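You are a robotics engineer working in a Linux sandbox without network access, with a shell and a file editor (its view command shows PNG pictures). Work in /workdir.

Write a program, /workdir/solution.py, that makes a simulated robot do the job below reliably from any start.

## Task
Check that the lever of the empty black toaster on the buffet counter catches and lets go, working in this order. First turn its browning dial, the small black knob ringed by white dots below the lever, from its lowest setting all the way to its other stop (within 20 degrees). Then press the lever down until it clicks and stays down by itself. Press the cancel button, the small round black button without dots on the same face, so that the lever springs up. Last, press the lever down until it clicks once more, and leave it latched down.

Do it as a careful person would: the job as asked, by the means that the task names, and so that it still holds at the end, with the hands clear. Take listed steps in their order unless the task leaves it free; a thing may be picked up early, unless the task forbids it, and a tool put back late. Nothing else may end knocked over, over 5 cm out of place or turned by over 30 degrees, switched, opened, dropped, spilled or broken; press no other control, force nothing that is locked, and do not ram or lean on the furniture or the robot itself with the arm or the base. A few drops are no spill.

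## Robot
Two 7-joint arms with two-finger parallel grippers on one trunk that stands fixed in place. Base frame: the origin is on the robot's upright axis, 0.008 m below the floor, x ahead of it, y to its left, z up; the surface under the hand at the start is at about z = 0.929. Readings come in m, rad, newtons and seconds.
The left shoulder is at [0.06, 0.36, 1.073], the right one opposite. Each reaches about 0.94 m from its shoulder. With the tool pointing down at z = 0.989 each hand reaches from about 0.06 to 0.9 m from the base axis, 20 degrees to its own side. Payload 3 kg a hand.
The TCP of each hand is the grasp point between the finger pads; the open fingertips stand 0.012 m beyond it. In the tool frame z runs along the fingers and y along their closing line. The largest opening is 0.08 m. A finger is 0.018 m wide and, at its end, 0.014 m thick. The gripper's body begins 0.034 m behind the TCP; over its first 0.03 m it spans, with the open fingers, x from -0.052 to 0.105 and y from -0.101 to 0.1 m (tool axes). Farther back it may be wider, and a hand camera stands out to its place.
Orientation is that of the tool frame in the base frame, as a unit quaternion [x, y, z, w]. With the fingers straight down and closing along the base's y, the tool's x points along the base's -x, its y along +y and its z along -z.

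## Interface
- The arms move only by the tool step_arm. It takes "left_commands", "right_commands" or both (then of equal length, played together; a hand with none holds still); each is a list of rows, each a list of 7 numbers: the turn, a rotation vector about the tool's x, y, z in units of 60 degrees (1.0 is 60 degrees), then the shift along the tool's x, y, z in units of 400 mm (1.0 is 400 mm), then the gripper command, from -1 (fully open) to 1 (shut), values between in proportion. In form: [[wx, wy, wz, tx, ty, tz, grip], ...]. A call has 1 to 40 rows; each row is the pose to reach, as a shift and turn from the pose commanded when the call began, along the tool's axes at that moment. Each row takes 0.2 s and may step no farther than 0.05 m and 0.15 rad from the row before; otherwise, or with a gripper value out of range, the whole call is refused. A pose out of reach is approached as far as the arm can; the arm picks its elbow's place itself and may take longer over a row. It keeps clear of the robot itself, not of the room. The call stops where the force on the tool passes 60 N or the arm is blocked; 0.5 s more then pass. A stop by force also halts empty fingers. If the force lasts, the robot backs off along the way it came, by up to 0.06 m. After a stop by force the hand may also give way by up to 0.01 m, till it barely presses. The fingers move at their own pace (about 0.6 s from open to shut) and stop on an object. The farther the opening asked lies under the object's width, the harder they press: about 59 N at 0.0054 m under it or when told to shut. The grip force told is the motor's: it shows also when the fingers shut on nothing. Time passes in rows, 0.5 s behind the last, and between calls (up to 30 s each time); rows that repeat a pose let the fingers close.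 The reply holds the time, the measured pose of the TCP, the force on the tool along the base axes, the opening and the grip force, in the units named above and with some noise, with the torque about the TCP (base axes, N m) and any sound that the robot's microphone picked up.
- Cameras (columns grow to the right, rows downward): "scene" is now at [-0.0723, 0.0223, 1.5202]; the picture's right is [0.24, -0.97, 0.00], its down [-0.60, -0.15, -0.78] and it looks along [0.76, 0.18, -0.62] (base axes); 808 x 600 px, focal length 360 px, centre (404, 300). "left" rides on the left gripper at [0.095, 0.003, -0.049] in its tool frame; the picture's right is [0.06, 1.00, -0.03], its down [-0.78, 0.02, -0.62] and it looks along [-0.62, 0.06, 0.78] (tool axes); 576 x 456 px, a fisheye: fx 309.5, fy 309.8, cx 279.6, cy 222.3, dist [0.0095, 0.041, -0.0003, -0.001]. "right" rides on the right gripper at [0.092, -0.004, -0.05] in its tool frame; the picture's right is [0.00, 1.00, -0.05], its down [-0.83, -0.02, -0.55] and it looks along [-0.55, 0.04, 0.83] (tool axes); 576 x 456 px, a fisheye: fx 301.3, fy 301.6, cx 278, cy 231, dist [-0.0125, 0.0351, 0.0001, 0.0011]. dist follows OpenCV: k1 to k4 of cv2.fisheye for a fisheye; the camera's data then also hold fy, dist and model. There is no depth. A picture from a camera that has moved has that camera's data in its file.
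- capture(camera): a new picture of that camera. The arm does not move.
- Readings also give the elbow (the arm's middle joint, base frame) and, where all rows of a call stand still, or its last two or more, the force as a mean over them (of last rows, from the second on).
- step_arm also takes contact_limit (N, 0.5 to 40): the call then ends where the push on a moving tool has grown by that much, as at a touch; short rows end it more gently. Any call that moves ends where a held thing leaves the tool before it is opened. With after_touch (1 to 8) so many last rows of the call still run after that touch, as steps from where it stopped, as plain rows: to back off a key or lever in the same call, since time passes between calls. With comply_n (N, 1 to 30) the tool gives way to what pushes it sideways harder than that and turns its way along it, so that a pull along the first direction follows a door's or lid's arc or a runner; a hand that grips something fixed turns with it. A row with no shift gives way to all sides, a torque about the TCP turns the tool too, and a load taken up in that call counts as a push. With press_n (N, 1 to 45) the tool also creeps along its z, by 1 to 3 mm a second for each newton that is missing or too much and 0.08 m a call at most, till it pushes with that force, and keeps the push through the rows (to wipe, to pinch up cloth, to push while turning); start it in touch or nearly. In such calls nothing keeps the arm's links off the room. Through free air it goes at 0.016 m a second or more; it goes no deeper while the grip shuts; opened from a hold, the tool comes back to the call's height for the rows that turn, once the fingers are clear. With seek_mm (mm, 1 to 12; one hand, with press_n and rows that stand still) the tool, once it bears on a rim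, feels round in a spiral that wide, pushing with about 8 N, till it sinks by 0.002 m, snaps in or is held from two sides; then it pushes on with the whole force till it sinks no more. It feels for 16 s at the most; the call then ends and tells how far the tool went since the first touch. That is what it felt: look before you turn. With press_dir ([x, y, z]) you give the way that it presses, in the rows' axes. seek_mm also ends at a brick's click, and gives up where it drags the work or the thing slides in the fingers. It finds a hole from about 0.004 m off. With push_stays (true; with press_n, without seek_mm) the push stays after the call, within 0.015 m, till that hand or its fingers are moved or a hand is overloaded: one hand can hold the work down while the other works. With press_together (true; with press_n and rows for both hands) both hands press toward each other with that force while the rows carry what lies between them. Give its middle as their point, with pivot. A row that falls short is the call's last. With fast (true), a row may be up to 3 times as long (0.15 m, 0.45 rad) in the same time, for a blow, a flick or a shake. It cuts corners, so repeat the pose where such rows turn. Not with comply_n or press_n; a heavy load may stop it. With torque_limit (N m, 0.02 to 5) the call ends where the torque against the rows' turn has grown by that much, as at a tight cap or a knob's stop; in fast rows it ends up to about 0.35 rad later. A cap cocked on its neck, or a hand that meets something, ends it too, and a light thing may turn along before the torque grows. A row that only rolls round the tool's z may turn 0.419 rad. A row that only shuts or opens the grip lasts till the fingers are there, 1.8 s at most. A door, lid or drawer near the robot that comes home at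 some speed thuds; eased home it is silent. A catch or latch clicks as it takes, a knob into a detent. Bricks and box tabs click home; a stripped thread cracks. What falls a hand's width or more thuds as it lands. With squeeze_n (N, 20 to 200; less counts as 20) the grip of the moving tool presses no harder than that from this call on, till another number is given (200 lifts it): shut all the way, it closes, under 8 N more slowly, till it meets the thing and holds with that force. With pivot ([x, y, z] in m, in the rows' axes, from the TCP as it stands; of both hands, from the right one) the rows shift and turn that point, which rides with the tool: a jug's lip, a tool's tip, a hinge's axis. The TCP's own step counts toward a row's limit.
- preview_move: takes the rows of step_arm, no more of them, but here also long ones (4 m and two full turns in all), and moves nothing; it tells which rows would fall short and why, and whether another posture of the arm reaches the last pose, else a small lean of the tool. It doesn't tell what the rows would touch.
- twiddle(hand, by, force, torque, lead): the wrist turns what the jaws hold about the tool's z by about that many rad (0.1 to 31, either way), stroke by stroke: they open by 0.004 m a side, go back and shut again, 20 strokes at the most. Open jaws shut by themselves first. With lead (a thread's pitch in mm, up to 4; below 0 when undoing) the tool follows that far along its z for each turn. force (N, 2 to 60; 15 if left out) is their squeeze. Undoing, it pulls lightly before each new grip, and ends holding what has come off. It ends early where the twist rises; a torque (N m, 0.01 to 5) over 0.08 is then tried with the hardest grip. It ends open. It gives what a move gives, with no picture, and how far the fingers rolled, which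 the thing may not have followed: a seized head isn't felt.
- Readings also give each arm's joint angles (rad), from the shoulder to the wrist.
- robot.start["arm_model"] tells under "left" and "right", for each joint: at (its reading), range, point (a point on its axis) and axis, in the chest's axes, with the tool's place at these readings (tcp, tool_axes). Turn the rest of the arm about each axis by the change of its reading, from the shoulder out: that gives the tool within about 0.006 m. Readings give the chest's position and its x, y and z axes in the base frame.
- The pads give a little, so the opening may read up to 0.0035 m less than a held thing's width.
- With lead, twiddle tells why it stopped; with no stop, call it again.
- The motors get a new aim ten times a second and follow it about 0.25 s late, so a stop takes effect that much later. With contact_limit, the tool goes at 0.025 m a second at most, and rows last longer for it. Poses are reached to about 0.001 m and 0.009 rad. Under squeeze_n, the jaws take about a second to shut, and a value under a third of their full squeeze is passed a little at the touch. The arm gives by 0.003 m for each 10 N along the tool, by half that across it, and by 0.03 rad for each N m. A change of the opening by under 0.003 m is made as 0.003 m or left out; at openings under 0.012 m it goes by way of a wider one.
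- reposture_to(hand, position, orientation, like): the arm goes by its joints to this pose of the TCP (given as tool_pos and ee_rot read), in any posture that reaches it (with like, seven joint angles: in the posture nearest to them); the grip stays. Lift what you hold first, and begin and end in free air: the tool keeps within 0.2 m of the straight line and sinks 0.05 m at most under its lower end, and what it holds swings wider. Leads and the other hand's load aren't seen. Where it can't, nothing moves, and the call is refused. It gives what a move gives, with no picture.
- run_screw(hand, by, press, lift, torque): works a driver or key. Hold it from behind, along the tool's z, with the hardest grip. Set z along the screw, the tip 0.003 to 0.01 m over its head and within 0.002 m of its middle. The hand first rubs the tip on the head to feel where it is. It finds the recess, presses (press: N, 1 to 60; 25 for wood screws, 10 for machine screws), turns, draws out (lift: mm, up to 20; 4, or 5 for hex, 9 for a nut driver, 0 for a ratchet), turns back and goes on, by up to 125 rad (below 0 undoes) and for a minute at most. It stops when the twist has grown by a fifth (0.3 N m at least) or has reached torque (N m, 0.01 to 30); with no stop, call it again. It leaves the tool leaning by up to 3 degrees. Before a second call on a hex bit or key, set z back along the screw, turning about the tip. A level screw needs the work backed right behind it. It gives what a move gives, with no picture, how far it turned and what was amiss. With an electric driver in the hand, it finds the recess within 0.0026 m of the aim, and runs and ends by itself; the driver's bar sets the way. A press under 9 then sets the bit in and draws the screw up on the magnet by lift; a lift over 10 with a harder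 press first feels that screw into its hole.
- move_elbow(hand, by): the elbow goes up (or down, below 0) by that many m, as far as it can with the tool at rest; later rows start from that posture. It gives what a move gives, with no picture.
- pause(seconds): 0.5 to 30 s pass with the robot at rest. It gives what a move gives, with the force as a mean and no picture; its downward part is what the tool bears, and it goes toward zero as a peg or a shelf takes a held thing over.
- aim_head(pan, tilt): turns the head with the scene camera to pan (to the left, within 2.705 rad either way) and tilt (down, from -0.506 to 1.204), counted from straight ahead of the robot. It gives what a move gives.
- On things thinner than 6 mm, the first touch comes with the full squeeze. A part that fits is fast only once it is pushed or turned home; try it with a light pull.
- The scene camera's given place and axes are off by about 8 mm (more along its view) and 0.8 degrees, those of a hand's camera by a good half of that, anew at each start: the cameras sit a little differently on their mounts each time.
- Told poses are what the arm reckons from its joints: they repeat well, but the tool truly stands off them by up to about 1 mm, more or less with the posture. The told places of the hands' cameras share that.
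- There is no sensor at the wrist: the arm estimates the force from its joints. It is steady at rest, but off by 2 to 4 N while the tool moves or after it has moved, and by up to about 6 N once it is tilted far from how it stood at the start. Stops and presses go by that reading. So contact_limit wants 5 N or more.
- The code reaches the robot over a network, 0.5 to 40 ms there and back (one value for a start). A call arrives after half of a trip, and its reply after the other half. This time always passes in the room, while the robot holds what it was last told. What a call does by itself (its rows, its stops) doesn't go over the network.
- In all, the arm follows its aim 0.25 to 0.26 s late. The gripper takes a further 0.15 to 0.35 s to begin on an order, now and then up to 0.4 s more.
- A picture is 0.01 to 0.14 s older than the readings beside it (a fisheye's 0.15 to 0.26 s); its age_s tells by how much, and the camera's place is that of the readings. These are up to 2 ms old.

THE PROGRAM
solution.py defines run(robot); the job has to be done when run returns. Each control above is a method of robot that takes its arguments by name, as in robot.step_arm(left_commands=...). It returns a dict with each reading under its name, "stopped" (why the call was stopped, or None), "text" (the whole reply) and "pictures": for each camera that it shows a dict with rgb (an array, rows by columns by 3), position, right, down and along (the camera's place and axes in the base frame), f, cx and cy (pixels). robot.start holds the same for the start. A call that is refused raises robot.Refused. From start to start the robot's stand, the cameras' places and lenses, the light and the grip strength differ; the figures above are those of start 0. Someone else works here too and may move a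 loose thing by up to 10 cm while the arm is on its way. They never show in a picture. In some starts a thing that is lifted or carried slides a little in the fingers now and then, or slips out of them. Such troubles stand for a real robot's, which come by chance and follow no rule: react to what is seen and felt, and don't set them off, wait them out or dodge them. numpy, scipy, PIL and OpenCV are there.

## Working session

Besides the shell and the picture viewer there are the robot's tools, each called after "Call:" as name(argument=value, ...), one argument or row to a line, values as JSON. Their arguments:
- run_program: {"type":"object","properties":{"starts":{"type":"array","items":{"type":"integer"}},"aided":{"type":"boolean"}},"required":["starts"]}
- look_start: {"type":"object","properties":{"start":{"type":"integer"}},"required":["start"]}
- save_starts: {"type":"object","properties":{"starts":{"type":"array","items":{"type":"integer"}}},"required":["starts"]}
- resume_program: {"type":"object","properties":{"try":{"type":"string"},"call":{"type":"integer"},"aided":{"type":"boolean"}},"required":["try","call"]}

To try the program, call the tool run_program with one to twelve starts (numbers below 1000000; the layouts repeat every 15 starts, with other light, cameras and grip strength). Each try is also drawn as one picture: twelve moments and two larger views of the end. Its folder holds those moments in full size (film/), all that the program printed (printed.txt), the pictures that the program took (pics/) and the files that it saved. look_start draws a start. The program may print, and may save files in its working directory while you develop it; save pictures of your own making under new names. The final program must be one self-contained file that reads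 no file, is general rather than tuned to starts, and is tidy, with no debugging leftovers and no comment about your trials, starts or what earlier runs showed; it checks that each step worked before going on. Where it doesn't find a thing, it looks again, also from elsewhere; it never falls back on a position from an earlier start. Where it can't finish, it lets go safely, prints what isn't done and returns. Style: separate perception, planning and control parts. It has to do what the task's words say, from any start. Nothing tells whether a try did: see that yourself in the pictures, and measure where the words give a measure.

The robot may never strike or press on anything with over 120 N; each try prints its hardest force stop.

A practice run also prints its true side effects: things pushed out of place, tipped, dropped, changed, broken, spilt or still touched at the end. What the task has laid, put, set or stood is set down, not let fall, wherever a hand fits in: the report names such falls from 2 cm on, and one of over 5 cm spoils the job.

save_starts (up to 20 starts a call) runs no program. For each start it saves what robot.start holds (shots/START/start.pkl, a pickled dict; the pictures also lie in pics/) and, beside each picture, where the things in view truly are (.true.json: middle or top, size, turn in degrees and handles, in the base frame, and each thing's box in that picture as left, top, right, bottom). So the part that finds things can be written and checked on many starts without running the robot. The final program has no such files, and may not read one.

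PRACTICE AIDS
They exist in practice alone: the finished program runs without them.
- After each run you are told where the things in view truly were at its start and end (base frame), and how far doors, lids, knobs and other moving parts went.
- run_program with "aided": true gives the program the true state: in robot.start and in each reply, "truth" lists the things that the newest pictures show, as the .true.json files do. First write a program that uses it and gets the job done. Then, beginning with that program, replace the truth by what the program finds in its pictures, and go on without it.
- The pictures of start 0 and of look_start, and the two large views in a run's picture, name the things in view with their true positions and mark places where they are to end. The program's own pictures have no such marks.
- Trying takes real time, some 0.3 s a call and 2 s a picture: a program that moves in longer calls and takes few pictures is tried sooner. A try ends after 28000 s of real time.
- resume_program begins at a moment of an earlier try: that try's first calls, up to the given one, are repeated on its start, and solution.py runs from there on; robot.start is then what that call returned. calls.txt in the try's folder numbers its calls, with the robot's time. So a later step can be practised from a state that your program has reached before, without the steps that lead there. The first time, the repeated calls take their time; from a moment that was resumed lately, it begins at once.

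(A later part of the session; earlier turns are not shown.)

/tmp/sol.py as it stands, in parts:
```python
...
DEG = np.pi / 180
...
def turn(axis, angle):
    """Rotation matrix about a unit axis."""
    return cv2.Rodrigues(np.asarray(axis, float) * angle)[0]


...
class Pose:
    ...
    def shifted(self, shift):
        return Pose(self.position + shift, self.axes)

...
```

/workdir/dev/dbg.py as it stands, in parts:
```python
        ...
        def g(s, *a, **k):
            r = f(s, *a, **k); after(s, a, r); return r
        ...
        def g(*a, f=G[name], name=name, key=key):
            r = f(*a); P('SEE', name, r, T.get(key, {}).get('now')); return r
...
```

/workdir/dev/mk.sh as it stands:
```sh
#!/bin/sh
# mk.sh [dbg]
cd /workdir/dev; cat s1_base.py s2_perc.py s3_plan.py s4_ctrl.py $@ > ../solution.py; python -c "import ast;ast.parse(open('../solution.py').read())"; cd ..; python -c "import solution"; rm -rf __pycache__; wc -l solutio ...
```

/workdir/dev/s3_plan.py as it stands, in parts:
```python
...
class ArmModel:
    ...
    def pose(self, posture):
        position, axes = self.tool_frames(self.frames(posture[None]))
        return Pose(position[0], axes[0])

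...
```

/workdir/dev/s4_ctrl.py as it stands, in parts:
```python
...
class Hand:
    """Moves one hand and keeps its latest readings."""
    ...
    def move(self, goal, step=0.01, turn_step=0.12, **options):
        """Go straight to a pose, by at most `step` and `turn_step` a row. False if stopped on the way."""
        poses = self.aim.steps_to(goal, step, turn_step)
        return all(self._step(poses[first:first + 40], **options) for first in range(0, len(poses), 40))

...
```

```bash
cd /workdir/dev; grep -E " (277|278|279|280)\.[0-9] s" ../runs/029_start65/calls.txt; grep -E "^LOOK" ../runs/029_start65/o.txt | sed -n 18,24p | cut -c1-90;  grep -E "^(LOOK|NEIGH)" ../runs/029_start85/o.txt | sed -n '9,11p;20,30p' | cut -c1-90; grep -E " (269)\.[0-9] s" ../runs/029_start85/calls.txt; cat > e1.py <<'E'

def run(robot):
    np.set_printoptions(precision=1, suppress=True)
    robot.start['pictures'] = robot.capture(camera='left')['pictures']; h = Hand(robot, 'left'); h.asked_opening = 0
    A = turn(Z, 26 * DEG); F0 = np.array(h.reading['left_force']); M0 = np.array(h.reading['left_wrist_torque']); g = h.aim; T = {}
    print((A.T @ g.axes).T * 10)
    def show():
        T.update({t['name']: t for t in h.reading.get('truth') or robot.capture(camera='left')['truth']}); L = T['toaster lever']; v = np.array(L['centre']) - L['handles'][0]
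        print((h.pose.position - g.position) @ A * 1e3, 'yaw %.1f' % np.degrees(np.arctan2(v[1], v[0])), (np.array(L['handles'][0]) - g.position) @ A * 1e3, L['centre'][2], 'F', (h.reading['left_force'] - F0) @ A, 'M', (h.reading['left_wrist_torque'] - M0) @ A * 100, (h.reading['stopped'] or '')[30:80], h.heard)
    show()
    for d in (.002, .004, .006, .008, .010, .012, .015, .018, .021, .024):
        ok = h.move(g.shifted(d * A[:, 0]), step=.001, contact_limit=35); show()
        if not ok: break
    robot.capture(camera='left'); robot.capture(camera='scene')
E
./mk.sh e1.py
```

```text
167 277.9 s step_arm
168 279.7 s step_arm
169 280.6 s step_arm
LOOK 17 True 8 err [-0.01  0.52 -1.22 -0.56] at [633.85 228.49 926.78  25.43] mnt [-1.02  
LOOK 18 True 8 err [-0.26  0.41 -1.16 -0.21] at [633.6  228.38 926.84  25.78] mnt [-0.93  
LOOK 19 True 8 err [-0.48  0.19 -1.16 -0.38] at [633.33 228.13 926.84  25.72] mnt [-0.94  
LOOK 20 True 8 err [-0.44  0.19 -1.05 -0.17] at [633.37 228.14 926.95  25.92] mnt [-0.9   
LOOK 21 True 8 err [ 0.16  0.06 -1.05 -0.35] at [638.68 226.87 926.95  26.35] mnt [-0.9   
LOOK 22 True 8 err [ 0.1  -0.03 -1.04 -0.05] at [638.62 226.77 926.96  26.65] mnt [-0.99  
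LOOK 23 True 8 err [ 0.1   0.34 -1.03 -0.62] at [640.4  226.03 926.97  26.55] mnt [-0.99  
LOOK 6 True 8 err [-0.34 -0.18 -0.28 -0.25] at [664.27  11.95 928.72  32.87] mnt [ 1.97 -2
NEIGH [ 583.98 -103.62  928.72] 5 1.00 score 0.093
NEIGH [679.01 278.07 928.72] 40 0.99 score 0.132
LOOK 15 True 8 err [-0.04 -0.01 -0.19 -0.31] at [548.29  -9.84 928.81  28.96] mnt [ 2.02 -
LOOK 16 True 8 err [-0.03  0.   -0.19 -0.36] at [548.3   -9.83 928.81  28.91] mnt [ 2.02 -
LOOK 17 True 8 err [-1.09 -0.16 -0.19 -0.51] at [566.85 -42.21 928.81  36.5 ] mnt [ 2.02 -
LOOK 18 True 8 err [-0.91 -0.04 -0.24 -0.42] at [567.03 -42.08 928.76  36.59] mnt [ 2.   -
LOOK 19 True 8 err [-0.32 -0.2  -0.24 -0.75] at [605.31 -15.48 928.76  37.  ] mnt [ 2.   -
LOOK 20 True 8 err [-0.17 -0.4  -0.23 -0.59] at [605.46 -15.68 928.77  37.17] mnt [ 1.73 -
LOOK 21 True 8 err [-0.86 -0.35 -0.22 -0.22] at [583.11  12.62 928.78  29.84] mnt [ 1.73 -
LOOK 22 True 8 err [-0.43 -0.17 -0.28 -0.33] at [583.55  12.8  928.72  29.73] mnt [ 1.68 -
LOOK 23 True 8 err [-1.25 -0.33 -0.28 -0.5 ] at [648.29  44.38 928.72  30.52] mnt [ 1.68 -
LOOK 24 True 8 err [-0.9  -0.13 -0.28 -0.35] at [648.64  44.58 928.72  30.68] mnt [ 1.68 -
163 269.3 s step_arm
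1275 solution.py
```

```bash
cd /workdir; cat dev/mk.sh; cat dev/e1.py; wc -l dev/s*.py; cat dev/s4_ctrl.py
```

```text
#!/bin/sh
# mk.sh [dbg]
cd /workdir/dev; cat s1_base.py s2_perc.py s3_plan.py s4_ctrl.py $@ > ../solution.py; python -c "import ast;ast.parse(open('../solution.py').read())"; cd ..; python -c "import solution"; rm -rf __pycache__; wc -l solution.py

def run(robot):
    np.set_printoptions(precision=1, suppress=True)
    robot.start['pictures'] = robot.capture(camera='left')['pictures']; h = Hand(robot, 'left'); h.asked_opening = 0
    A = turn(Z, 26 * DEG); F0 = np.array(h.reading['left_force']); M0 = np.array(h.reading['left_wrist_torque']); g = h.aim; T = {}
    print((A.T @ g.axes).T * 10)
    def show():
        T.update({t['name']: t for t in h.reading.get('truth') or robot.capture(camera='left')['truth']}); L = T['toaster lever']; v = np.array(L['centre']) - L['handles'][0]
        print((h.pose.position - g.position) @ A * 1e3, 'yaw %.1f' % np.degrees(np.arctan2(v[1], v[0])), (np.array(L['handles'][0]) - g.position) @ A * 1e3, L['centre'][2], 'F', (h.reading['left_force'] - F0) @ A, 'M', (h.reading['left_wrist_torque'] - M0) @ A * 100, (h.reading['stopped'] or '')[30:80], h.heard)
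    show()
    for d in (.002, .004, .006, .008, .010, .012, .015, .018, .021, .024):
        ok = h.move(g.shifted(d * A[:, 0]), step=.001, contact_limit=35); show()
        if not ok: break
    robot.capture(camera='left'); robot.capture(camera='scene')
  174 dev/s1_base.py
  302 dev/s2_perc.py
  407 dev/s3_plan.py
  378 dev/s4_ctrl.py
    9 dev/sh.py
    6 dev/sub.py
 1276 total


# =============================================================================
# Control
# =============================================================================

WRIST_PLAY = 2.5 * DEG  # by this much the knob falls short of each stroke
DEPARTURE_AT_WORK, DEPARTURE_AT_END = 2.7, 0.75  # how far the toaster may well be out of place
LIGHT_SQUEEZE, STEADYING_FORCE = 20, 25  # newtons
ROUNDS = 6  # after any trouble the job is taken up again with a fresh survey


class Hand:
    """Moves one hand and keeps its latest readings."""

    def __init__(self, robot, side):
        self.robot, self.side, self.reading = robot, side, robot.pause(seconds=0.5)
        self.arm = ArmModel(robot.start, side)
        self.planner = Planner(self.arm)
        self.aim, self.asked_opening = self.pose, self.opening
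        self.trail = []  # the poses and postures that its routes came through

    @property
    def pose(self):
        return Pose(np.array(self.reading[self.side + "_tool_pos"]),
                    Rotation.from_quat(self.reading[self.side + "_ee_rot"]).as_matrix())

    @property
    def posture(self):
        return np.array(self.reading[self.side + "_joint angles"])

    @property
    def opening(self):
        return self.reading[self.side + "_opening"]

    @property
    def heard(self):
        return str(self.reading.get("heard", ""))

    def picture(self):
        self.reading = self.robot.pause(seconds=0.5)  # pictures lag behind the readings
        return self.robot.capture(camera=self.side)["pictures"][self.side]

    def move(self, goal, step=0.01, turn_step=0.12, **options):
        """Go straight to a pose, by at most `step` and `turn_step` a row. False if stopped on the way."""
        poses = self.aim.steps_to(goal, step, turn_step)
        return all(self._step(poses[first:first + 40], **options) for first in range(0, len(poses), 40))

    def grip(self, opening, squeeze=LIGHT_SQUEEZE):
        if opening != self.asked_opening:
            self.asked_opening = opening
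            self._step([self.aim], squeeze_n=squeeze)

    def bear_down(self, force):
        """Push down on what the fingers touch, till the hand is next moved."""
        self._step([self.aim] * 10, press_n=force, press_dir=(-Z @ self.aim.axes).tolist(), push_stays=True)

    def approach(self, room, ways):
        """Go to the beginning of the best of these ways, and give that way."""
        for passed_over in (0, 1, 4, 9):
            approaches = self.planner.approaches(room, self.posture, ways)
            way, route = next(islice(approaches, passed_over, None), (None, None))
            if way is None:
                break
            for goal, posture in zip([*map(self.arm.pose, route[:-1]), room.toaster.pose(way.poses[0])], route):
                origin = self.pose, self.posture
                if not self._reposture(goal, posture):
                    break
                self.trail.append(origin)
            else:
                self.grip(way.opening)
                return way
        raise OutOfReach(f"the {self.side} arm finds no free way to the toaster")

    def retrace(self):
        while self.trail:
            self._reposture(*self.trail.pop())

    def _step(self, poses, **options):
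        grip = np.clip(1 - 2 * self.asked_opening / WIDEST, -1, 1)
        rows = np.array([[*rotvec(self.aim.axes.T @ pose.axes) / (60 * DEG),
                          *(pose.position - self.aim.position) @ self.aim.axes / 0.4, grip] for pose in poses])
        return self._note(self.robot.step_arm(**{self.side + "_commands": rows.tolist()}, **options), poses[-1])

    def _reposture(self, goal, posture):
        """Go to a pose by the joints, in about this posture. False if the arm refuses."""
        try:
            reading = self.robot.reposture_to(hand=self.side, position=goal.position.tolist(), like=posture.tolist(),
                                              orientation=Rotation.from_matrix(goal.axes).as_quat().tolist())
        except self.robot.Refused:
            return False
        if not self._note(reading, goal):
            raise Unfinished(f"the {self.side} arm was stopped on its way")
        return True

    def _note(self, reading, goal):
        self.reading = reading
        self.aim = self.pose if reading["stopped"] else goal
        return not reading["stopped"]


class Job:
    """The steps of the job. Each checks its own outcome and raises Unfinished if that is wrong."""

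    def __init__(self, robot):
        self.robot = robot
        self.hand = self.tracker = None
        self.neighbours = ()
        self.changes_of_hand = 0
        self.squeeze = LIGHT_SQUEEZE  # grows when something slips
        self.home = None  # where the toaster stood before the robot moved it
        self.way_out = None  # the shift that takes the hand back to free air

    @property
    def toaster(self):
        return self.tracker.place

    @property
    def room(self):
        return Room(self.toaster, self.neighbours)

    @property
    def out_of_place(self):
        return bool(self.home) and (not self.tracker or departure(self.toaster, self.home) > 1)

    # ---- getting about ----

    def approach(self, ways):
        """Bring the working hand to the best of these ways. Gives its poses in the base frame."""
        return [self.toaster.pose(pose) for pose in self.hand.approach(self.room, ways).poses]

    def go_in(self, pose):
        """The last stretch up to the toaster, given up at any touch."""
        self.way_out = self.hand.aim.position - pose.position
        if not self.hand.move(pose, contact_limit=7):
            raise Unfinished("the hand met something on its way in")

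    def back_out(self):
        """Let go and draw back the way that the hand came in."""
        if self.way_out is not None:
            if self.hand.opening > self.hand.asked_opening + 0.003:
                self.hand.grip(CLEAR_OPENING)
            self.hand.move(self.hand.aim.shifted(self.way_out))
            self.tracker.expect(self.toaster, 0.003)
            self.way_out = None

    # ---- looking ----

    def spot_toaster(self):
        """Find the toaster with the head's camera, the hands drawn out of its view."""
        for side, y in (("left", 0.58), ("right", -0.58)):
            hand = Hand(self.robot, side)
            hand.move(Pose(np.array([0.3, y, 1.37]), hand.aim.axes), step=0.04)
        for pan, tilt in ((0.05, 0.55), (0.35, 0.45), (-0.3, 0.45), (0.8, 0.55), (-0.8, 0.55)):
            self.robot.aim_head(pan=pan, tilt=tilt)
            view = View(self.robot.capture(camera="scene")["pictures"]["scene"])
            place = find_toaster(view, ROUGH_COUNTER_Z, height_errors=(-0.025, 0, 0.025))
            if place:
                return place
        raise NotSeen("the toaster is nowhere to be seen")

    def overlook(self, place):
        """Take pictures of the toaster from above, starting from its rough place. Gives tracker and pictures."""
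        pictures, tracker = [], None
        for side in (0, 1, -1) * 2:
            self.hand.approach(Room(place, ((UNSEEN, replace(place, yaw=0.0)),)), survey_ways(place, side))
            picture = self.hand.picture()
            pictures.append(picture)
            if not (tracker and tracker.add(picture, 0.012)):
                tracker = track_toaster(picture, place) or tracker
            if tracker:
                place = tracker.place
                if len(pictures) >= 3 and len(tracker.looks) >= 2:
                    return tracker, pictures[-3:]
        raise NotSeen("the hand's camera doesn't find the toaster")

    def survey(self):
        """Find the toaster and its neighbours afresh, and how the working hand's camera sits."""
        if self.tracker:
            self.approach(survey_ways(self.toaster, 0))
            self.tracker = None
        place = self.spot_toaster()
        self.hand = Hand(self.robot, sides_by_preference(self.robot.start, place)[self.changes_of_hand % 2])
        self.tracker, pictures = self.overlook(place)
        self.neighbours = find_neighbours([*map(self.tracker.view, pictures)], self.toaster)
        pictures.append(self.look(distance=0.28, search=0.012).picture)
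        for roll in (-55 * DEG, 55 * DEG):
            with suppress(NotSeen, OutOfReach):  # these views only refine the mount
                pictures.append(self.look(roll, search=0.012).picture)
        pictures.append(self.look(search=0.012).picture)
        self.neighbours = find_neighbours([*map(self.tracker.view, pictures)], self.toaster)

    def look(self, roll=0.0, distance=0.18, search=0.008):
        """Look at the control face, if need be from other places, and note where the toaster is."""
        ways = self.hand.planner.viewpoints(self.room, roll, distance)
        for _ in range(3):
            tried = self.hand.approach(self.room, ways).poses[0].position
            picture = self.hand.picture()
            if self.tracker.add(picture, search):
                return self.tracker.view(picture)
            self.tracker.expect(self.toaster, search)
            ways = [way for way in ways if np.linalg.norm(way.poses[0].position - tried) > 0.04]
        raise NotSeen("the toaster is not where it was")

    def sees_lever_down(self):
        return lever_is_down(self.look(), self.toaster)

    # ---- making room ----

    def make_room(self, tasks, farthest):
        """See that the hand has room for the tasks, with the toaster no farther out of place than given."""
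        for tries_left in range(6, -1, -1):
            shift = self.hand.planner.shift(self.room, self.home or self.toaster, tasks, farthest)
            if shift is not None and not any(shift):
                return
            if shift is None or not tries_left or self.sees_lever_down():
                raise OutOfReach("the toaster can't be placed so that the hand has room")
            angle, pull = shift
            if angle or pull > 0:
                self.lead_toaster(angle, max(pull, 0))
            else:
                self.push_toaster(-pull)
            self.look(distance=0.28, search=0.012)

    def lead_toaster(self, angle, pull):
        """Take the weight of the toaster's front by the raised lever's tab, and lead it along."""
        _, grasp, *path, set_down, _ = self.approach(list(leading_ways(angle, pull)))
        self.go_in(grasp)
        self.hand.grip(0, self.squeeze)
        for pose, place in zip(path, led(self.toaster, angle, pull)):
            holds = abs(self.hand.opening - LEVER_SIZE[2] - 0.002) < 0.006
            if not (holds and self.hand.move(pose, contact_limit=30)):
                self.hand.move(self.hand.aim.shifted((set_down.position - self.hand.aim.position) * Z))
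                self.squeeze += 15
                raise Unfinished("the toaster doesn't follow the fingers")
            self.note_moved(place, 0.005)
        self.hand.move(set_down)
        self.back_out()

    def push_toaster(self, distance):
        """Push the toaster back by this much, or as far as it slides easily."""
        _, near, end, _ = self.approach(list(pushing_ways(distance)))
        self.go_in(near)
        self.hand.move(end, contact_limit=35)
        shortfall = np.linalg.norm(end.position - self.hand.aim.position)
        self.note_moved(led(self.toaster, 0, min(shortfall - distance, 0))[-1], 0.01)
        self.back_out()

    def note_moved(self, place, doubt):
        self.home = self.home or self.toaster
        self.tracker.expect(place, doubt)

    # ---- the dial ----

    def turn_dial(self):
        """Turn the knob clockwise till its pointer is seen at the far stop."""
        for squeeze in (LIGHT_SQUEEZE, 30, 45, 60, None):
            missing = DIAL_RANGE - dial_angle(self.look(), self.toaster)
            if missing < 8 * DEG:
                return
            if squeeze is None:
                raise Unfinished("the dial doesn't go to its stop")
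            self.make_room((DIAL_WAYS, CANCEL_WAYS, LEVER_WAYS), DEPARTURE_AT_WORK)
            self.twist_knob(missing + 6 * DEG, squeeze)

    def twist_knob(self, angle, squeeze):
        """Turn the knob by an angle in short strokes. At its stop the pinch slips or the torque ends it."""
        _, first, _, _ = self.approach(DIAL_WAYS)
        strokes = int(np.ceil(angle / (STROKE - WRIST_PLAY)))
        last = first.turned(self.toaster.axes[:, 0], angle / strokes + WRIST_PLAY, self.toaster.world(DIAL))
        self.go_in(first)
        for _ in range(strokes):
            self.hand.grip(CLEAR_OPENING)
            self.hand.move(first)
            self.hand.grip(0, squeeze)
            holds = abs(self.hand.opening - DIAL_DIAMETER) < 0.005
            if not (holds and self.hand.move(last, turn_step=0.05, torque_limit=0.6)):
                break
        self.back_out()

    # ---- the lever ----

    def latch(self, tasks=(CANCEL_WAYS, LEVER_WAYS), farthest=DEPARTURE_AT_WORK):
        """Press the lever all the way down till it is seen to stay there."""
        for extra in (0.002, 0.005, 0.008, None):
            if self.sees_lever_down():
                return
            if extra is None:
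                raise Unfinished("the lever doesn't stay down")
            self.make_room(tasks, farthest)
            _, above, bottom, lifted, _ = self.approach(LEVER_WAYS)
            self.go_in(above)
            got_down = self.hand.move(bottom.shifted(-extra * Z), contact_limit=40)
            self.hand.move(lifted if got_down else above)
            self.back_out()

    def latch_and_leave(self):
        """Latch the lever with the toaster back at its place, and draw the hand well away."""
        self.latch((LEVER_WAYS,), DEPARTURE_AT_END)
        self.approach(self.hand.planner.viewpoints(self.room, 0.0, 0.33))

    # ---- the cancel button ----

    def cancel(self):
        """Press the button till the lever is seen to be up. A stiff button pushes an unheld toaster away."""
        for press, depth in ((self.press_button, 0.008), (self.press_button_steadied, 0.016),
                             (self.tap_button, 0.007), (self.tap_button, 0.012)):
            self.latch()
            _, touch, _ = self.approach(CANCEL_WAYS)
            with suppress(OutOfReach):
                press(touch, depth)
            if not self.sees_lever_down():
                return
        raise Unfinished("the lever doesn't spring up")

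    def press_button(self, touch, deepest):
        """Push on bit by bit, till one bit after the lever pops."""
        inward = self.toaster.axes[:, 0]
        self.go_in(touch.shifted(-0.003 * inward))
        for depth in np.arange(0.002, deepest + 0.001, 0.002):
            popped = "pop" in self.hand.heard
            if not self.hand.move(touch.shifted(depth * inward)) or popped:
                break
        self.leave_button(touch)

    def press_button_steadied(self, touch, deepest):
        """Press the button while the other hand holds the toaster down."""
        helper = Hand(self.robot, "left" if self.hand.side == "right" else "right")
        room = replace(self.room, other_arm=tuple(self.hand.arm.bulk(self.hand.posture[None], True)[0]))
        with ExitStack() as afterwards:
            afterwards.callback(helper.retrace)
            above, on = map(self.toaster.pose, helper.approach(room, STEADYING_WAYS).poses)
            afterwards.callback(helper.move, above)
            if helper.move(on.shifted(-0.01 * Z), contact_limit=7) or helper.pose.position[2] > on.position[2] + 0.01:
                raise Unfinished("the other hand doesn't come to rest on the toaster")
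            helper.bear_down(STEADYING_FORCE)
            self.press_button(touch, deepest)

    def tap_button(self, touch, depth):
        """Press the button so briskly that the toaster's own mass holds against it."""
        inward = self.toaster.axes[:, 0]
        self.go_in(touch.shifted(-0.003 * inward))
        self.hand.move(touch.shifted((depth - 0.045) * inward))
        self.hand.move(touch.shifted(depth * inward), step=0.05)
        self.leave_button(touch)

    def leave_button(self, touch):
        """Note how far the finger has pushed the toaster along, and draw back."""
        pushed = (self.hand.pose.position - touch.position) @ self.toaster.axes[:, 0] - CANCEL_TRAVEL / 2
        x, y, _ = self.toaster.world(max(pushed, 0) * X)
        self.note_moved(replace(self.toaster, x=x, y=y), 0)
        self.back_out()


def run(robot):
    job = Job(robot)
    steps = {"turn the dial to its stop": job.turn_dial,
             "latch the lever": job.latch,
             "release it with the cancel button": job.cancel,
             "latch it again and draw the hand away": job.latch_and_leave}
    to_do = list(steps)
    for _ in range(ROUNDS):
        try:
            job.survey()
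            while to_do:
                steps[to_do[0]]()
                del to_do[0]
            break
        except (Unfinished, robot.Refused) as trouble:
            print(f"Interrupted: {trouble}.")
            job.back_out()
            job.changes_of_hand += isinstance(trouble, OutOfReach)
    if job.out_of_place:
        to_do.append("put the toaster back where it stood")
    if to_do:
        print("Not done: " + "; ".join(to_do) + ".")
    else:
        print("Done: the dial is at its stop, and the lever latched, let go and latched again.")
```

```bash
cd /workdir; cat dev/s3_plan.py
```

```text
# =============================================================================
# Planning
# =============================================================================

UPPER_TIP, LOWER_TIP = np.array([0.009, 0.0, 0.012]), np.array([-0.009, 0.0, 0.012])  # edges of the fingertips
TIP_CORNERS = np.array([edge + side * 0.012 * Y for edge in (UPPER_TIP, LOWER_TIP) for side in (-1, 1)])
WIDEST, CLEAR_OPENING = 0.08, 0.034
STROKE = 30 * DEG  # the hand can roll this far round the dial between counter and lever
AMPLE_GAP = 0.02
SWIVEL_CENTRE = np.array([0.26, 0.0, 0.0])  # a toaster that is led by its front turns about here


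def beads(*capsules):
    """Rows of x, y, z and radius of spheres that fill the capsules (end, end, radius)."""
    return np.vstack([np.linspace([*a, radius], [*b, radius], 2 + int(np.linalg.norm(np.subtract(a, b)) / radius))
                      for a, b, radius in capsules])


def carried(spheres, position, axes):
    """The spheres in each of a stack of frames."""
    centres = position[..., None, :] + spheres[:, :3] @ np.swapaxes(axes, -1, -2)
    return np.concatenate([centres, np.broadcast_to(spheres[:, 3:], centres[..., :1].shape)], -1)


def box_distance(points, low, high):
    beyond = np.maximum(np.subtract(low, points), np.subtract(points, high))
    return np.linalg.norm(np.maximum(beyond, 0), axis=-1) + np.minimum(beyond.max(axis=-1), 0)


@dataclass(frozen=True)
class Room:
    """What the arm has to keep clear of."""
    toaster: Place
    neighbours: tuple = ()  # as (shape, place)
    other_arm: tuple = ()  # as spheres

    def gap_to_neighbours(self, spheres):
        gaps = [box_distance(local, *box) * place.scale - spheres[..., 3]
                for shape, place in self.neighbours for local in [place.local(spheres[..., :3])] for box in shape.boxes]
        gaps += [np.linalg.norm(spheres[..., :3] - other[:3], axis=-1) - spheres[..., 3] - other[3]
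                 for other in self.other_arm]
        return np.min([np.ones(spheres.shape[:-1]), *gaps], axis=(0, -1)) - 0.006

    def gap_to_work(self, spheres):
        """The gap to the counter, the toaster and the lever anywhere on its way."""
        local = self.toaster.local(spheres[..., :3])
        length, width, height = TOASTER_SIZE
        inner = width / 2 - TOASTER_CORNER
        beside = box_distance(local[..., :2], (TOASTER_CORNER, -inner), (length - TOASTER_CORNER, inner))
        body = np.maximum(beside - TOASTER_CORNER, local[..., 2] - height)
        half = LEVER_SIZE * (0.5, 0.5, 0)
        lever = box_distance(local, LEVER_TOP - half - (LEVER_TRAVEL + LEVER_SIZE[2]) * Z, LEVER_TOP + half)
        return (np.minimum.reduce([body, lever, local[..., 2]]) - spheres[..., 3]).min(axis=-1)

    def gap(self, spheres):
        return np.minimum(self.gap_to_neighbours(spheres), self.gap_to_work(spheres))


class ArmModel:
    """Kinematics and bulk of one arm. The methods take stacks of postures."""

    def __init__(self, start, side):
        model, chest = start["arm_model"][side], np.array(start["chest position"])
        self.reference = np.array(model["at"])
        self.low, self.high = np.array(model["range"]).T
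        self.points = chest + model["point"]
        self.axes = model["axis"] / np.linalg.norm(model["axis"], axis=1, keepdims=True)
        self.tool = Pose(chest + model["tcp"], Rotation.from_matrix(np.transpose(model["tool_axes"])).as_matrix())
        told = Pose(np.array(start[side + "_tool_pos"]), Rotation.from_quat(start[side + "_ee_rot"]).as_matrix())
        self.lens = (start["pictures"][side]["position"] - told.position) @ told.axes
        out, camera = (1 if side == "left" else -1), self.lens - 0.015 * Z
        self.fingers = beads(*(((0, y, 0.002), (0, 1.4 * y, -0.04), 0.014) for y in (-0.022, 0, 0.022)))
        self.hand = beads(
            *(((x, -0.092, -0.047), (x, 0.092, -0.047), 0.011) for x in (-0.007, 0.007)),
            *(((0, y, -0.06), (0, y, -0.09), 0.019) for y in (-0.084, 0.084)),
            ((0, -0.06, -0.078), (0, 0.06, -0.078), 0.029),
            ((-0.043, -0.01, -0.05), (-0.043, 0.01, -0.05), 0.011),
            ((-0.038, 0, -0.055), (-0.025, 0, -0.1), 0.014),
            (camera, (0.03, 0, -0.1), 0.02),
            ((0, 0, -0.14), (0, 0, -0.25), 0.052),
            ((0.04, 0.04 * out, -0.12), (0.07, 0.07 * out, -0.12), 0.029))
        shoulder, elbow, wrist = self.points[[1, 3, 4]]
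        back = self.axes[4] * np.sign((elbow - wrist) @ self.axes[4])
        bulge = wrist - 0.075 * out * self.axes[5]
        self.links = {
            2: beads(((shoulder + self.points[2]) / 2, self.points[2], 0.08),
                     (elbow - 0.06 * self.axes[3], elbow + 0.06 * self.axes[3], 0.08)),
            4: beads((wrist + 0.38 * back, wrist + 0.2 * back, 0.07), (wrist + 0.2 * back, bulge, 0.062)),
            5: beads((wrist, self.tool.world((0, 0, -0.207)), 0.06))}

    def frames(self, postures):
        """For each link, the shift and the turn that take it from the reference to each posture."""
        turns = Rotation.from_rotvec(((postures - self.reference)[..., None] * self.axes).reshape(-1, 3)).as_matrix()
        shift, rotation, frames = np.zeros(3), np.eye(3), []
        for point, own in zip(self.points, turns.reshape(-1, 7, 3, 3).swapaxes(0, 1)):
            shift, rotation = shift + rotation @ point - rotation @ own @ point, rotation @ own
            frames.append((shift, rotation))
        return frames

    def tool_frames(self, frames):
        shift, rotation = frames[-1]
        return shift + rotation @ self.tool.position, rotation @ self.tool.axes

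    def pose(self, posture):
        position, axes = self.tool_frames(self.frames(posture[None]))
        return Pose(position[0], axes[0])

    def bulk(self, postures, with_hand):
        frames = self.frames(postures)
        parts = [carried(spheres, *frames[link]) for link, spheres in self.links.items()]
        if with_hand:
            parts.append(carried(np.vstack([self.hand, self.fingers]), *self.tool_frames(frames)))
        return np.concatenate(parts, axis=1)

    def solve(self, pose, postures, rounds):
        """Move the postures as little as will reach the pose. Gives them and which of them got there."""
        for _ in range(rounds):
            frames = self.frames(postures)
            position, axes = self.tool_frames(frames)
            miss = np.hstack([pose.position - position, 0.3 * rotvec(pose.axes @ axes.swapaxes(1, 2))])
            points = np.stack([shift + rotation @ point for (shift, rotation), point in zip(frames, self.points)], 1)
            spins = np.stack([rotation @ axis for (_, rotation), axis in zip(frames, self.axes)], 1)
            effect = np.concatenate([np.cross(spins, position[:, None] - points), 0.3 * spins], axis=2)
            damped = effect.swapaxes(1, 2) @ effect + 2e-4 * np.eye(6)
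            change = (effect @ np.linalg.solve(damped, miss[..., None]))[..., 0]
            change /= np.maximum(1, np.abs(change).max(axis=1, keepdims=True) / 0.4)
            postures = np.clip(postures + change, self.low + 0.06, self.high - 0.06)
        return postures, np.linalg.norm(miss, axis=1) < 0.001

    def slack(self, postures):
        """How far the joints are from their limits; 0 with the elbow low or in front of the trunk."""
        shift, rotation = self.frames(postures)[2]
        elbow, shoulder = shift + rotation @ self.points[3], self.points[1]
        free = (elbow[:, 2] > shoulder[2]) & (elbow[:, 1] / shoulder[1] + np.maximum(elbow[:, 0], 0) > 0.5)
        return np.minimum(postures - self.low, self.high - postures).min(axis=1) * free


def aimed(tool_point, target, yaw, pitch, roll=0.0):
    """The pose that puts a point of the tool on a target. At zero angles it points ahead, camera on top."""
    axes = turn(Z, yaw) @ turn(Y, pitch) @ np.column_stack([Z, -Y, X]) @ turn(Z, roll)
    return Pose(target - axes @ tool_point, axes)


def backed_off(pose):
    return pose.shifted(-0.032 * pose.axes[:, 2])


@dataclass(frozen=True)
class Way:
    """One way to work on the toaster: the hand's poses in the toaster's axes, from free air to free air."""
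    poses: tuple
    opening: float = 0.0
    cost: float = 0.0  # what speaks against it, as metres of clearance
    led_to: tuple = ()  # if the hand leads the toaster: where that stands at each of the poses

    def relative_poses(self):
        """The poses in the axes of the toaster as it stands at the time."""
        return [Pose(place.local(pose.position), place.axes.T @ pose.axes)
                for pose, place in zip(self.poses, self.led_to)] or self.poses


def dial_ways():
    """Pinch the knob from the front: approach, both ends of a stroke, way out."""
    ways = []
    for flatter in (0, 1.5, 3, 4):  # for a camera that sits far forward on its bracket
        grasp = aimed(UPPER_TIP, DIAL + (-0.002, 0, 0.009), 0, (20.5 - flatter) * DEG)
        first, last = (grasp.turned(X, angle, DIAL) for angle in (-STROKE / 2, STROKE / 2))
        ways.append(Way((backed_off(grasp), first, last, backed_off(grasp)), CLEAR_OPENING, 0.003 * flatter))
    return ways


def lever_ways():
    """Push the tab with the shut fingers: approach, above it, bottom of its way, lifted off, way out."""
    attitudes = [*product((0, -15, 15, -30, 30), [12], (0, -25, 25)), *product(range(-60, 61, 15), [24], (-90, 90))]
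    ways = []
    for skew, pitch, roll in np.array(attitudes) * DEG:
        corners = aimed(np.zeros(3), np.zeros(3), skew, pitch, roll).world(TIP_CORNERS)
        lowest = corners[corners[:, 2] < corners[:, 2].min() + 1e-4].mean(axis=0)
        target = (-0.004 - corners[:, 0].max(), -lowest[1], LEVER_TOP[2] - lowest[2])
        top = aimed(np.zeros(3), np.array(target), skew, pitch, roll)
        above, bottom, lifted = (top.shifted(rise * Z) for rise in (0.012, -LEVER_TRAVEL, 0.015 - LEVER_TRAVEL))
        ways.append(Way((backed_off(above), above, bottom, lifted, backed_off(lifted)),
                        0.0, 0.01 * abs(skew) + 0.008 * abs(roll)))
    return ways


def cancel_ways():
    """Poke the button with the shut fingers, or with one finger of the open hand: approach, touch, way out."""
    ways = []
    for opening, skew in ((0, 0), (0, 5), (0, -5), (0, 10), (0, -10), (WIDEST, 0), (WIDEST, 5)):
        aside = opening / 2 + 0.007 if opening else 0.0
        touch = aimed(UPPER_TIP - aside * Y, CANCEL + 0.003 * Z, skew * DEG, 22.3 * DEG)
        ways.append(Way((backed_off(touch), touch, backed_off(touch)), opening, 0.0005 * abs(skew) + 0.1 * aside))
    return ways


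def steadying_ways():
    """Bear on the toaster's top, ahead of the slots, with the shut fingers: above it, on it."""
    attitudes = [*product((35, 55, 75), [0]), (75, 180)]
    ways = []
    for skew, (pitch, roll) in product(range(-90, 91, 15), attitudes):
        spot = FRONT_RIM - 0.035 * np.sin(skew * DEG) * Y
        touch = aimed(UPPER_TIP if roll else LOWER_TIP, spot, skew * DEG, pitch * DEG, roll * DEG)
        ways.append(Way((touch.shifted(0.04 * Z), touch)))
    return ways


DIAL_WAYS, LEVER_WAYS, CANCEL_WAYS, STEADYING_WAYS = dial_ways(), lever_ways(), cancel_ways(), steadying_ways()


def survey_ways(toaster, side):
    """Look down from above all that may stand on the counter: from the left (1), the right (-1) or between."""
    ways = []
    for part, back in product((1, 0.6, 0.2), (0.2, 0.24)):
        aside = part * side
        position = np.array([-back, 0.12 * aside, 0.4 - 0.06 * abs(side)])
        pose = aimed(np.zeros(3), position, -0.5 * aside, 72 * DEG, np.pi)
        ways.append(Way((pose.turned(Z, -toaster.yaw, np.zeros(3)),), 0.0, 0.02 * (1 - part) + 0.1 * back))
    return ways


def sides_by_preference(start, toaster):
    """The right wrist bulges away from the microwave, but is cramped if the toaster is far off or much turned."""
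    x, y, _ = toaster.origin - ArmModel(start, "right").points[1]
    handy = np.hypot(x, y) < 0.765 and 8 * DEG < np.arctan2(y, x) - toaster.yaw < 70 * DEG
    return ("right", "left") if handy else ("left", "right")


def led(place, angle, pull):
    """The places that the toaster passes as its front is swung round and drawn forward."""
    places = [place]
    for _ in range(4):
        yaw = places[-1].yaw + angle / 4
        x, y, _ = places[-1].world(SWIVEL_CENTRE - pull / 8 * X) - turn(Z, yaw) @ (SWIVEL_CENTRE + pull / 8 * X)
        places.append(replace(place, x=x, y=y, yaw=yaw))
    return places


def shifted_through(place, angle, pull):
    """The places that the toaster passes as it is led and then, if the pull is below zero, pushed back."""
    places = led(place, angle, max(pull, 0))
    return places + led(places[-1], 0, pull)[1:] if pull < 0 else places


def leading_ways(angle, pull):
    """Pinch the lever's tab and lead the toaster on its rear feet: approach, grasp, path, set down, way out."""
    places = led(Place(0, 0, 0, 0), angle, pull)
    for skew, roll, pitch in product(np.arange(-70, 71, 5) * DEG, (-90 * DEG, 90 * DEG), (3 * DEG, 12 * DEG)):
        slant = max(skew, skew - angle, key=abs)
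        tab = np.array([-0.019, -0.013 * np.sin(slant) * abs(np.sin(slant)), LEVER_TOP[2] - LEVER_SIZE[2] / 2])
        held = [aimed(np.zeros(3), place.world(tab), skew, pitch, roll) for place in places]
        path = [pose.shifted(0.006 * Z) for pose in held]
        yield Way((backed_off(held[0]), held[0], *path, held[-1], backed_off(held[-1])), CLEAR_OPENING,
                  0.008 * abs(skew - angle / 2) + 0.03 * pitch, (*places[:1] * 2, *places, *places[-1:] * 2))


def pushing_ways(distance):
    """Push the toaster back, low on its face where it can't tip: approach, just short of it, end, way out."""
    first, last = Place(0, 0, 0, 0), Place(distance, 0, 0, 0)
    for skew, roll in product(np.array([0, -12, 12, -24, 24]) * DEG, np.array([0, -25, 25, -50, 50]) * DEG):
        corners = aimed(np.zeros(3), np.zeros(3), skew, 12 * DEG, roll).world(TIP_CORNERS)
        x, y, _ = corners[corners[:, 0] > corners[:, 0].max() - 1e-4].mean(axis=0)
        touch = aimed(np.zeros(3), np.array([-x, -y, 0.073 + 0.026 * roll ** 2]), skew, 12 * DEG, roll)
        near, end = touch.shifted(-0.005 * X), touch.shifted((distance + 0.003) * X)
        yield Way((backed_off(near), near, end, backed_off(end)), 0.0,
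                  0.03 * abs(skew) + 0.012 * abs(roll), (first, first, last, last))


def departure(place, home):
    """How far the toaster is out of place; 1 is as much as it may end with."""
    middle = TOASTER_SIZE[0] / 2 * X
    shift = np.linalg.norm((place.world(middle) - home.world(middle))[:2])
    return max(shift / 0.05, abs(place.yaw - home.yaw) / (30 * DEG))


class Planner:
    """Chooses places, poses and postures for one arm."""

    def __init__(self, arm):
        self.arm = arm
        self.random = np.random.default_rng(0)

    def ranked(self, room, ways):
        """The ways for which the hand has room, as (drawback, way), best first."""
        def hand_at(poses):
            poses = [room.toaster.pose(pose) for pose in poses]
            return carried(self.arm.hand, np.array([p.position for p in poses]), np.array([p.axes for p in poses]))

        rated = []
        for way in ways:
            gap = room.gap_to_neighbours(hand_at(way.poses)).min()
            if gap > -0.006 and room.gap_to_work(hand_at(way.relative_poses())).min() > -0.001:
                rated.append((way.cost + max(0, AMPLE_GAP - gap) ** 2 / 0.015, way))
        return sorted(rated, key=lambda pair: pair[0])

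    def shift(self, room, home, tasks, farthest):
        """Angle and pull that leave room for the tasks and the toaster near home; None if there are none.

        A pull below zero is a push that follows the swing.
        """
        options = []
        for angle, pull in product(np.arange(-44, 45, 2) * DEG, np.arange(-13, 14) * 0.01):
            end = shifted_through(room.toaster, angle, pull)[-1]
            moves, away = int(angle != 0 or pull > 0) + int(pull < 0), departure(end, home)
            fussy = pull < 0 < abs(angle) < 7 * DEG  # so small a swing can wait till after the push
            off_the_wall = end.world(SWIVEL_CENTRE)[0] < home.world(SWIVEL_CENTRE)[0] - 0.005
            if not moves:
                options.append((20 * max(0, away - farthest) ** 3, angle, pull))
            elif off_the_wall and not fussy:
                effort = 0.005 * moves + 0.015 * away + 0.005 * (away > 0.75)
                options.append((effort + 20 * max(0, away + 0.12 - farthest) ** 3, angle, pull))
        best_cost, best = np.inf, None
        for cost, angle, pull in sorted(options):
            for drawback in self._shift_drawbacks(room, angle, pull, tasks):
                cost += drawback
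                if cost >= best_cost:
                    break
            else:
                best_cost, best = cost, (angle, pull)
        return best

    def _shift_drawbacks(self, room, angle, pull, tasks):
        """What speaks against a shift, piece by piece, the quickest to tell first."""
        yield 0
        places = shifted_through(room.toaster, angle, pull)
        jobs = [(replace(room, toaster=places[-1]), ways) for ways in tasks]
        if angle or pull:
            corners = np.array([(x, y, 0.1) for x in np.linspace(0.045, 0.225, 7) for y in (-0.04, 0.04)])
            body = np.array([(*point, TOASTER_CORNER) for place in places[1:] for point in place.world(corners)])
            yield 4 * max(0, -room.gap_to_neighbours(body))
        if angle or pull > 0:
            jobs.append((room, leading_ways(angle, max(pull, 0))))
        if pull < 0:
            jobs.append((replace(room, toaster=led(room.toaster, angle, 0)[-1]), pushing_ways(-pull)))
        chosen = []
        for where, ways in jobs:
            rated = self.ranked(where, ways)
            yield min((drawback - 0.7 * way.cost for drawback, way in rated), default=np.inf)
            chosen.append((where, [way for _, way in rated[:3]]))
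        for where, ways in chosen:
            costs = [cost for way in ways for cost, _ in self._postures(where, way, self.arm.reference, 0)]
            yield min(costs, default=0.2)

    def viewpoints(self, room, roll, wanted_distance):
        """Ways to hold the camera on the control face, with nothing in between and room for the hand."""
        ways = []
        for distance, skew, pitch in product((0.18, 0.23, 0.28, 0.33), np.arange(-50, 51, 10) * DEG, (0, 12, 25)):
            sight = self.arm.lens + distance * np.array([-0.5, 0, 0.87])
            local = aimed(sight, np.array([0, -0.015, 0.085]), skew - 0.5 * np.sin(roll), pitch * DEG, roll)
            pose, lens = room.toaster.pose(local), local.world(self.arm.lens)
            hand = carried(np.vstack([self.arm.hand, self.arm.fingers]), pose.position, pose.axes)
            ray = beads((*room.toaster.world([DIAL, lens]), 0.01))
            squareness = -lens[0] / np.linalg.norm(lens - DIAL)
            _, sure = numerals_in_sight(lens)
            if squareness > 0.45 and len(sure) >= 3 and room.gap(hand) > 0.025 and room.gap_to_neighbours(ray) > 0:
                slant = abs(skew) + 1 - squareness
                cost = 0.1 * abs(distance - wanted_distance) + 0.01 * slant + 0.002 * (4 - sure.sum())
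                ways.append(Way((local,), CLEAR_OPENING, cost))
        return ways

    def approaches(self, room, posture, ways):
        """Pairs of a way and a route of postures to its beginning, best first."""
        options = []
        for count, (drawback, way) in enumerate(self.ranked(room, ways)):
            if count >= 12 and len(options) >= 12:
                break
            options += [(drawback + cost, way, first) for cost, first in self._postures(room, way, posture)]
        for cost, way, first in sorted(options, key=lambda option: option[0]):
            route = self._route(room, posture, first)
            if route:
                yield way, route

    def _postures(self, room, way, posture, laziness=1):
        """The best postures from which the arm can follow a way, with costs; lazily, near the given one."""
        arm, poses = self.arm, [room.toaster.pose(pose) for pose in way.poses]
        seeds = np.vstack([posture, posture + self.random.normal(0, 0.5, (24, 7)),
                           self.random.uniform(arm.low, arm.high, (48, 7))])
        firsts, good = arm.solve(poses[0], seeds, 30)
        postures, travel = firsts, laziness * np.linalg.norm(firsts - posture, axis=1)
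        gap, slack = room.gap(arm.bulk(firsts, False)), arm.slack(firsts)
        for pose in (step for a, b in zip(poses, poses[1:]) for step in a.steps_to(b, 0.03, 0.2)):
            following, reached = arm.solve(pose, postures, 5)
            travel += np.linalg.norm(following - postures, axis=1)
            postures, good = following, good & reached
            gap, slack = np.minimum(gap, room.gap(arm.bulk(postures, False))), np.minimum(slack, arm.slack(postures))
        cost = 0.5 * np.maximum(0.03 - gap, 0) + 0.04 * np.maximum(0.35 - slack, 0) + 0.0025 * travel
        return [(cost[i], firsts[i]) for i in np.argsort(cost) if good[i] and gap[i] > 0.003 and slack[i] > 0][:8:2]

    def _route(self, room, start, goal):
        """Straight by the joints if that is clear, else by way of postures farther back and up."""
        needed = min(0.015, room.gap(self.arm.bulk(np.array([start, goal]), True)).min() - 0.003)
        for back, up in ((0, 0), (0.06, 0.03), (0.1, 0.12), (0.12, 0.25)):
            corners = [start, goal]
            if back:
                corners[1:1] = [self.arm.solve(self.arm.pose(end).shifted(up * Z - back * X), end[None], 8)[0][0]
                                for end in corners]
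            if room.gap(self.arm.bulk(np.array(divided(corners, 0.05)), True)).min() > needed:
                return divided(corners, 0.9)
        return None


def divided(corners, step):
    """Postures along a chain, no joint moving more than `step` between them; the first is left out."""
    return [posture for a, b in zip(corners, corners[1:])
            for posture in np.linspace(a, b, int(np.abs(b - a).max() / step) + 2)[1:]]
```

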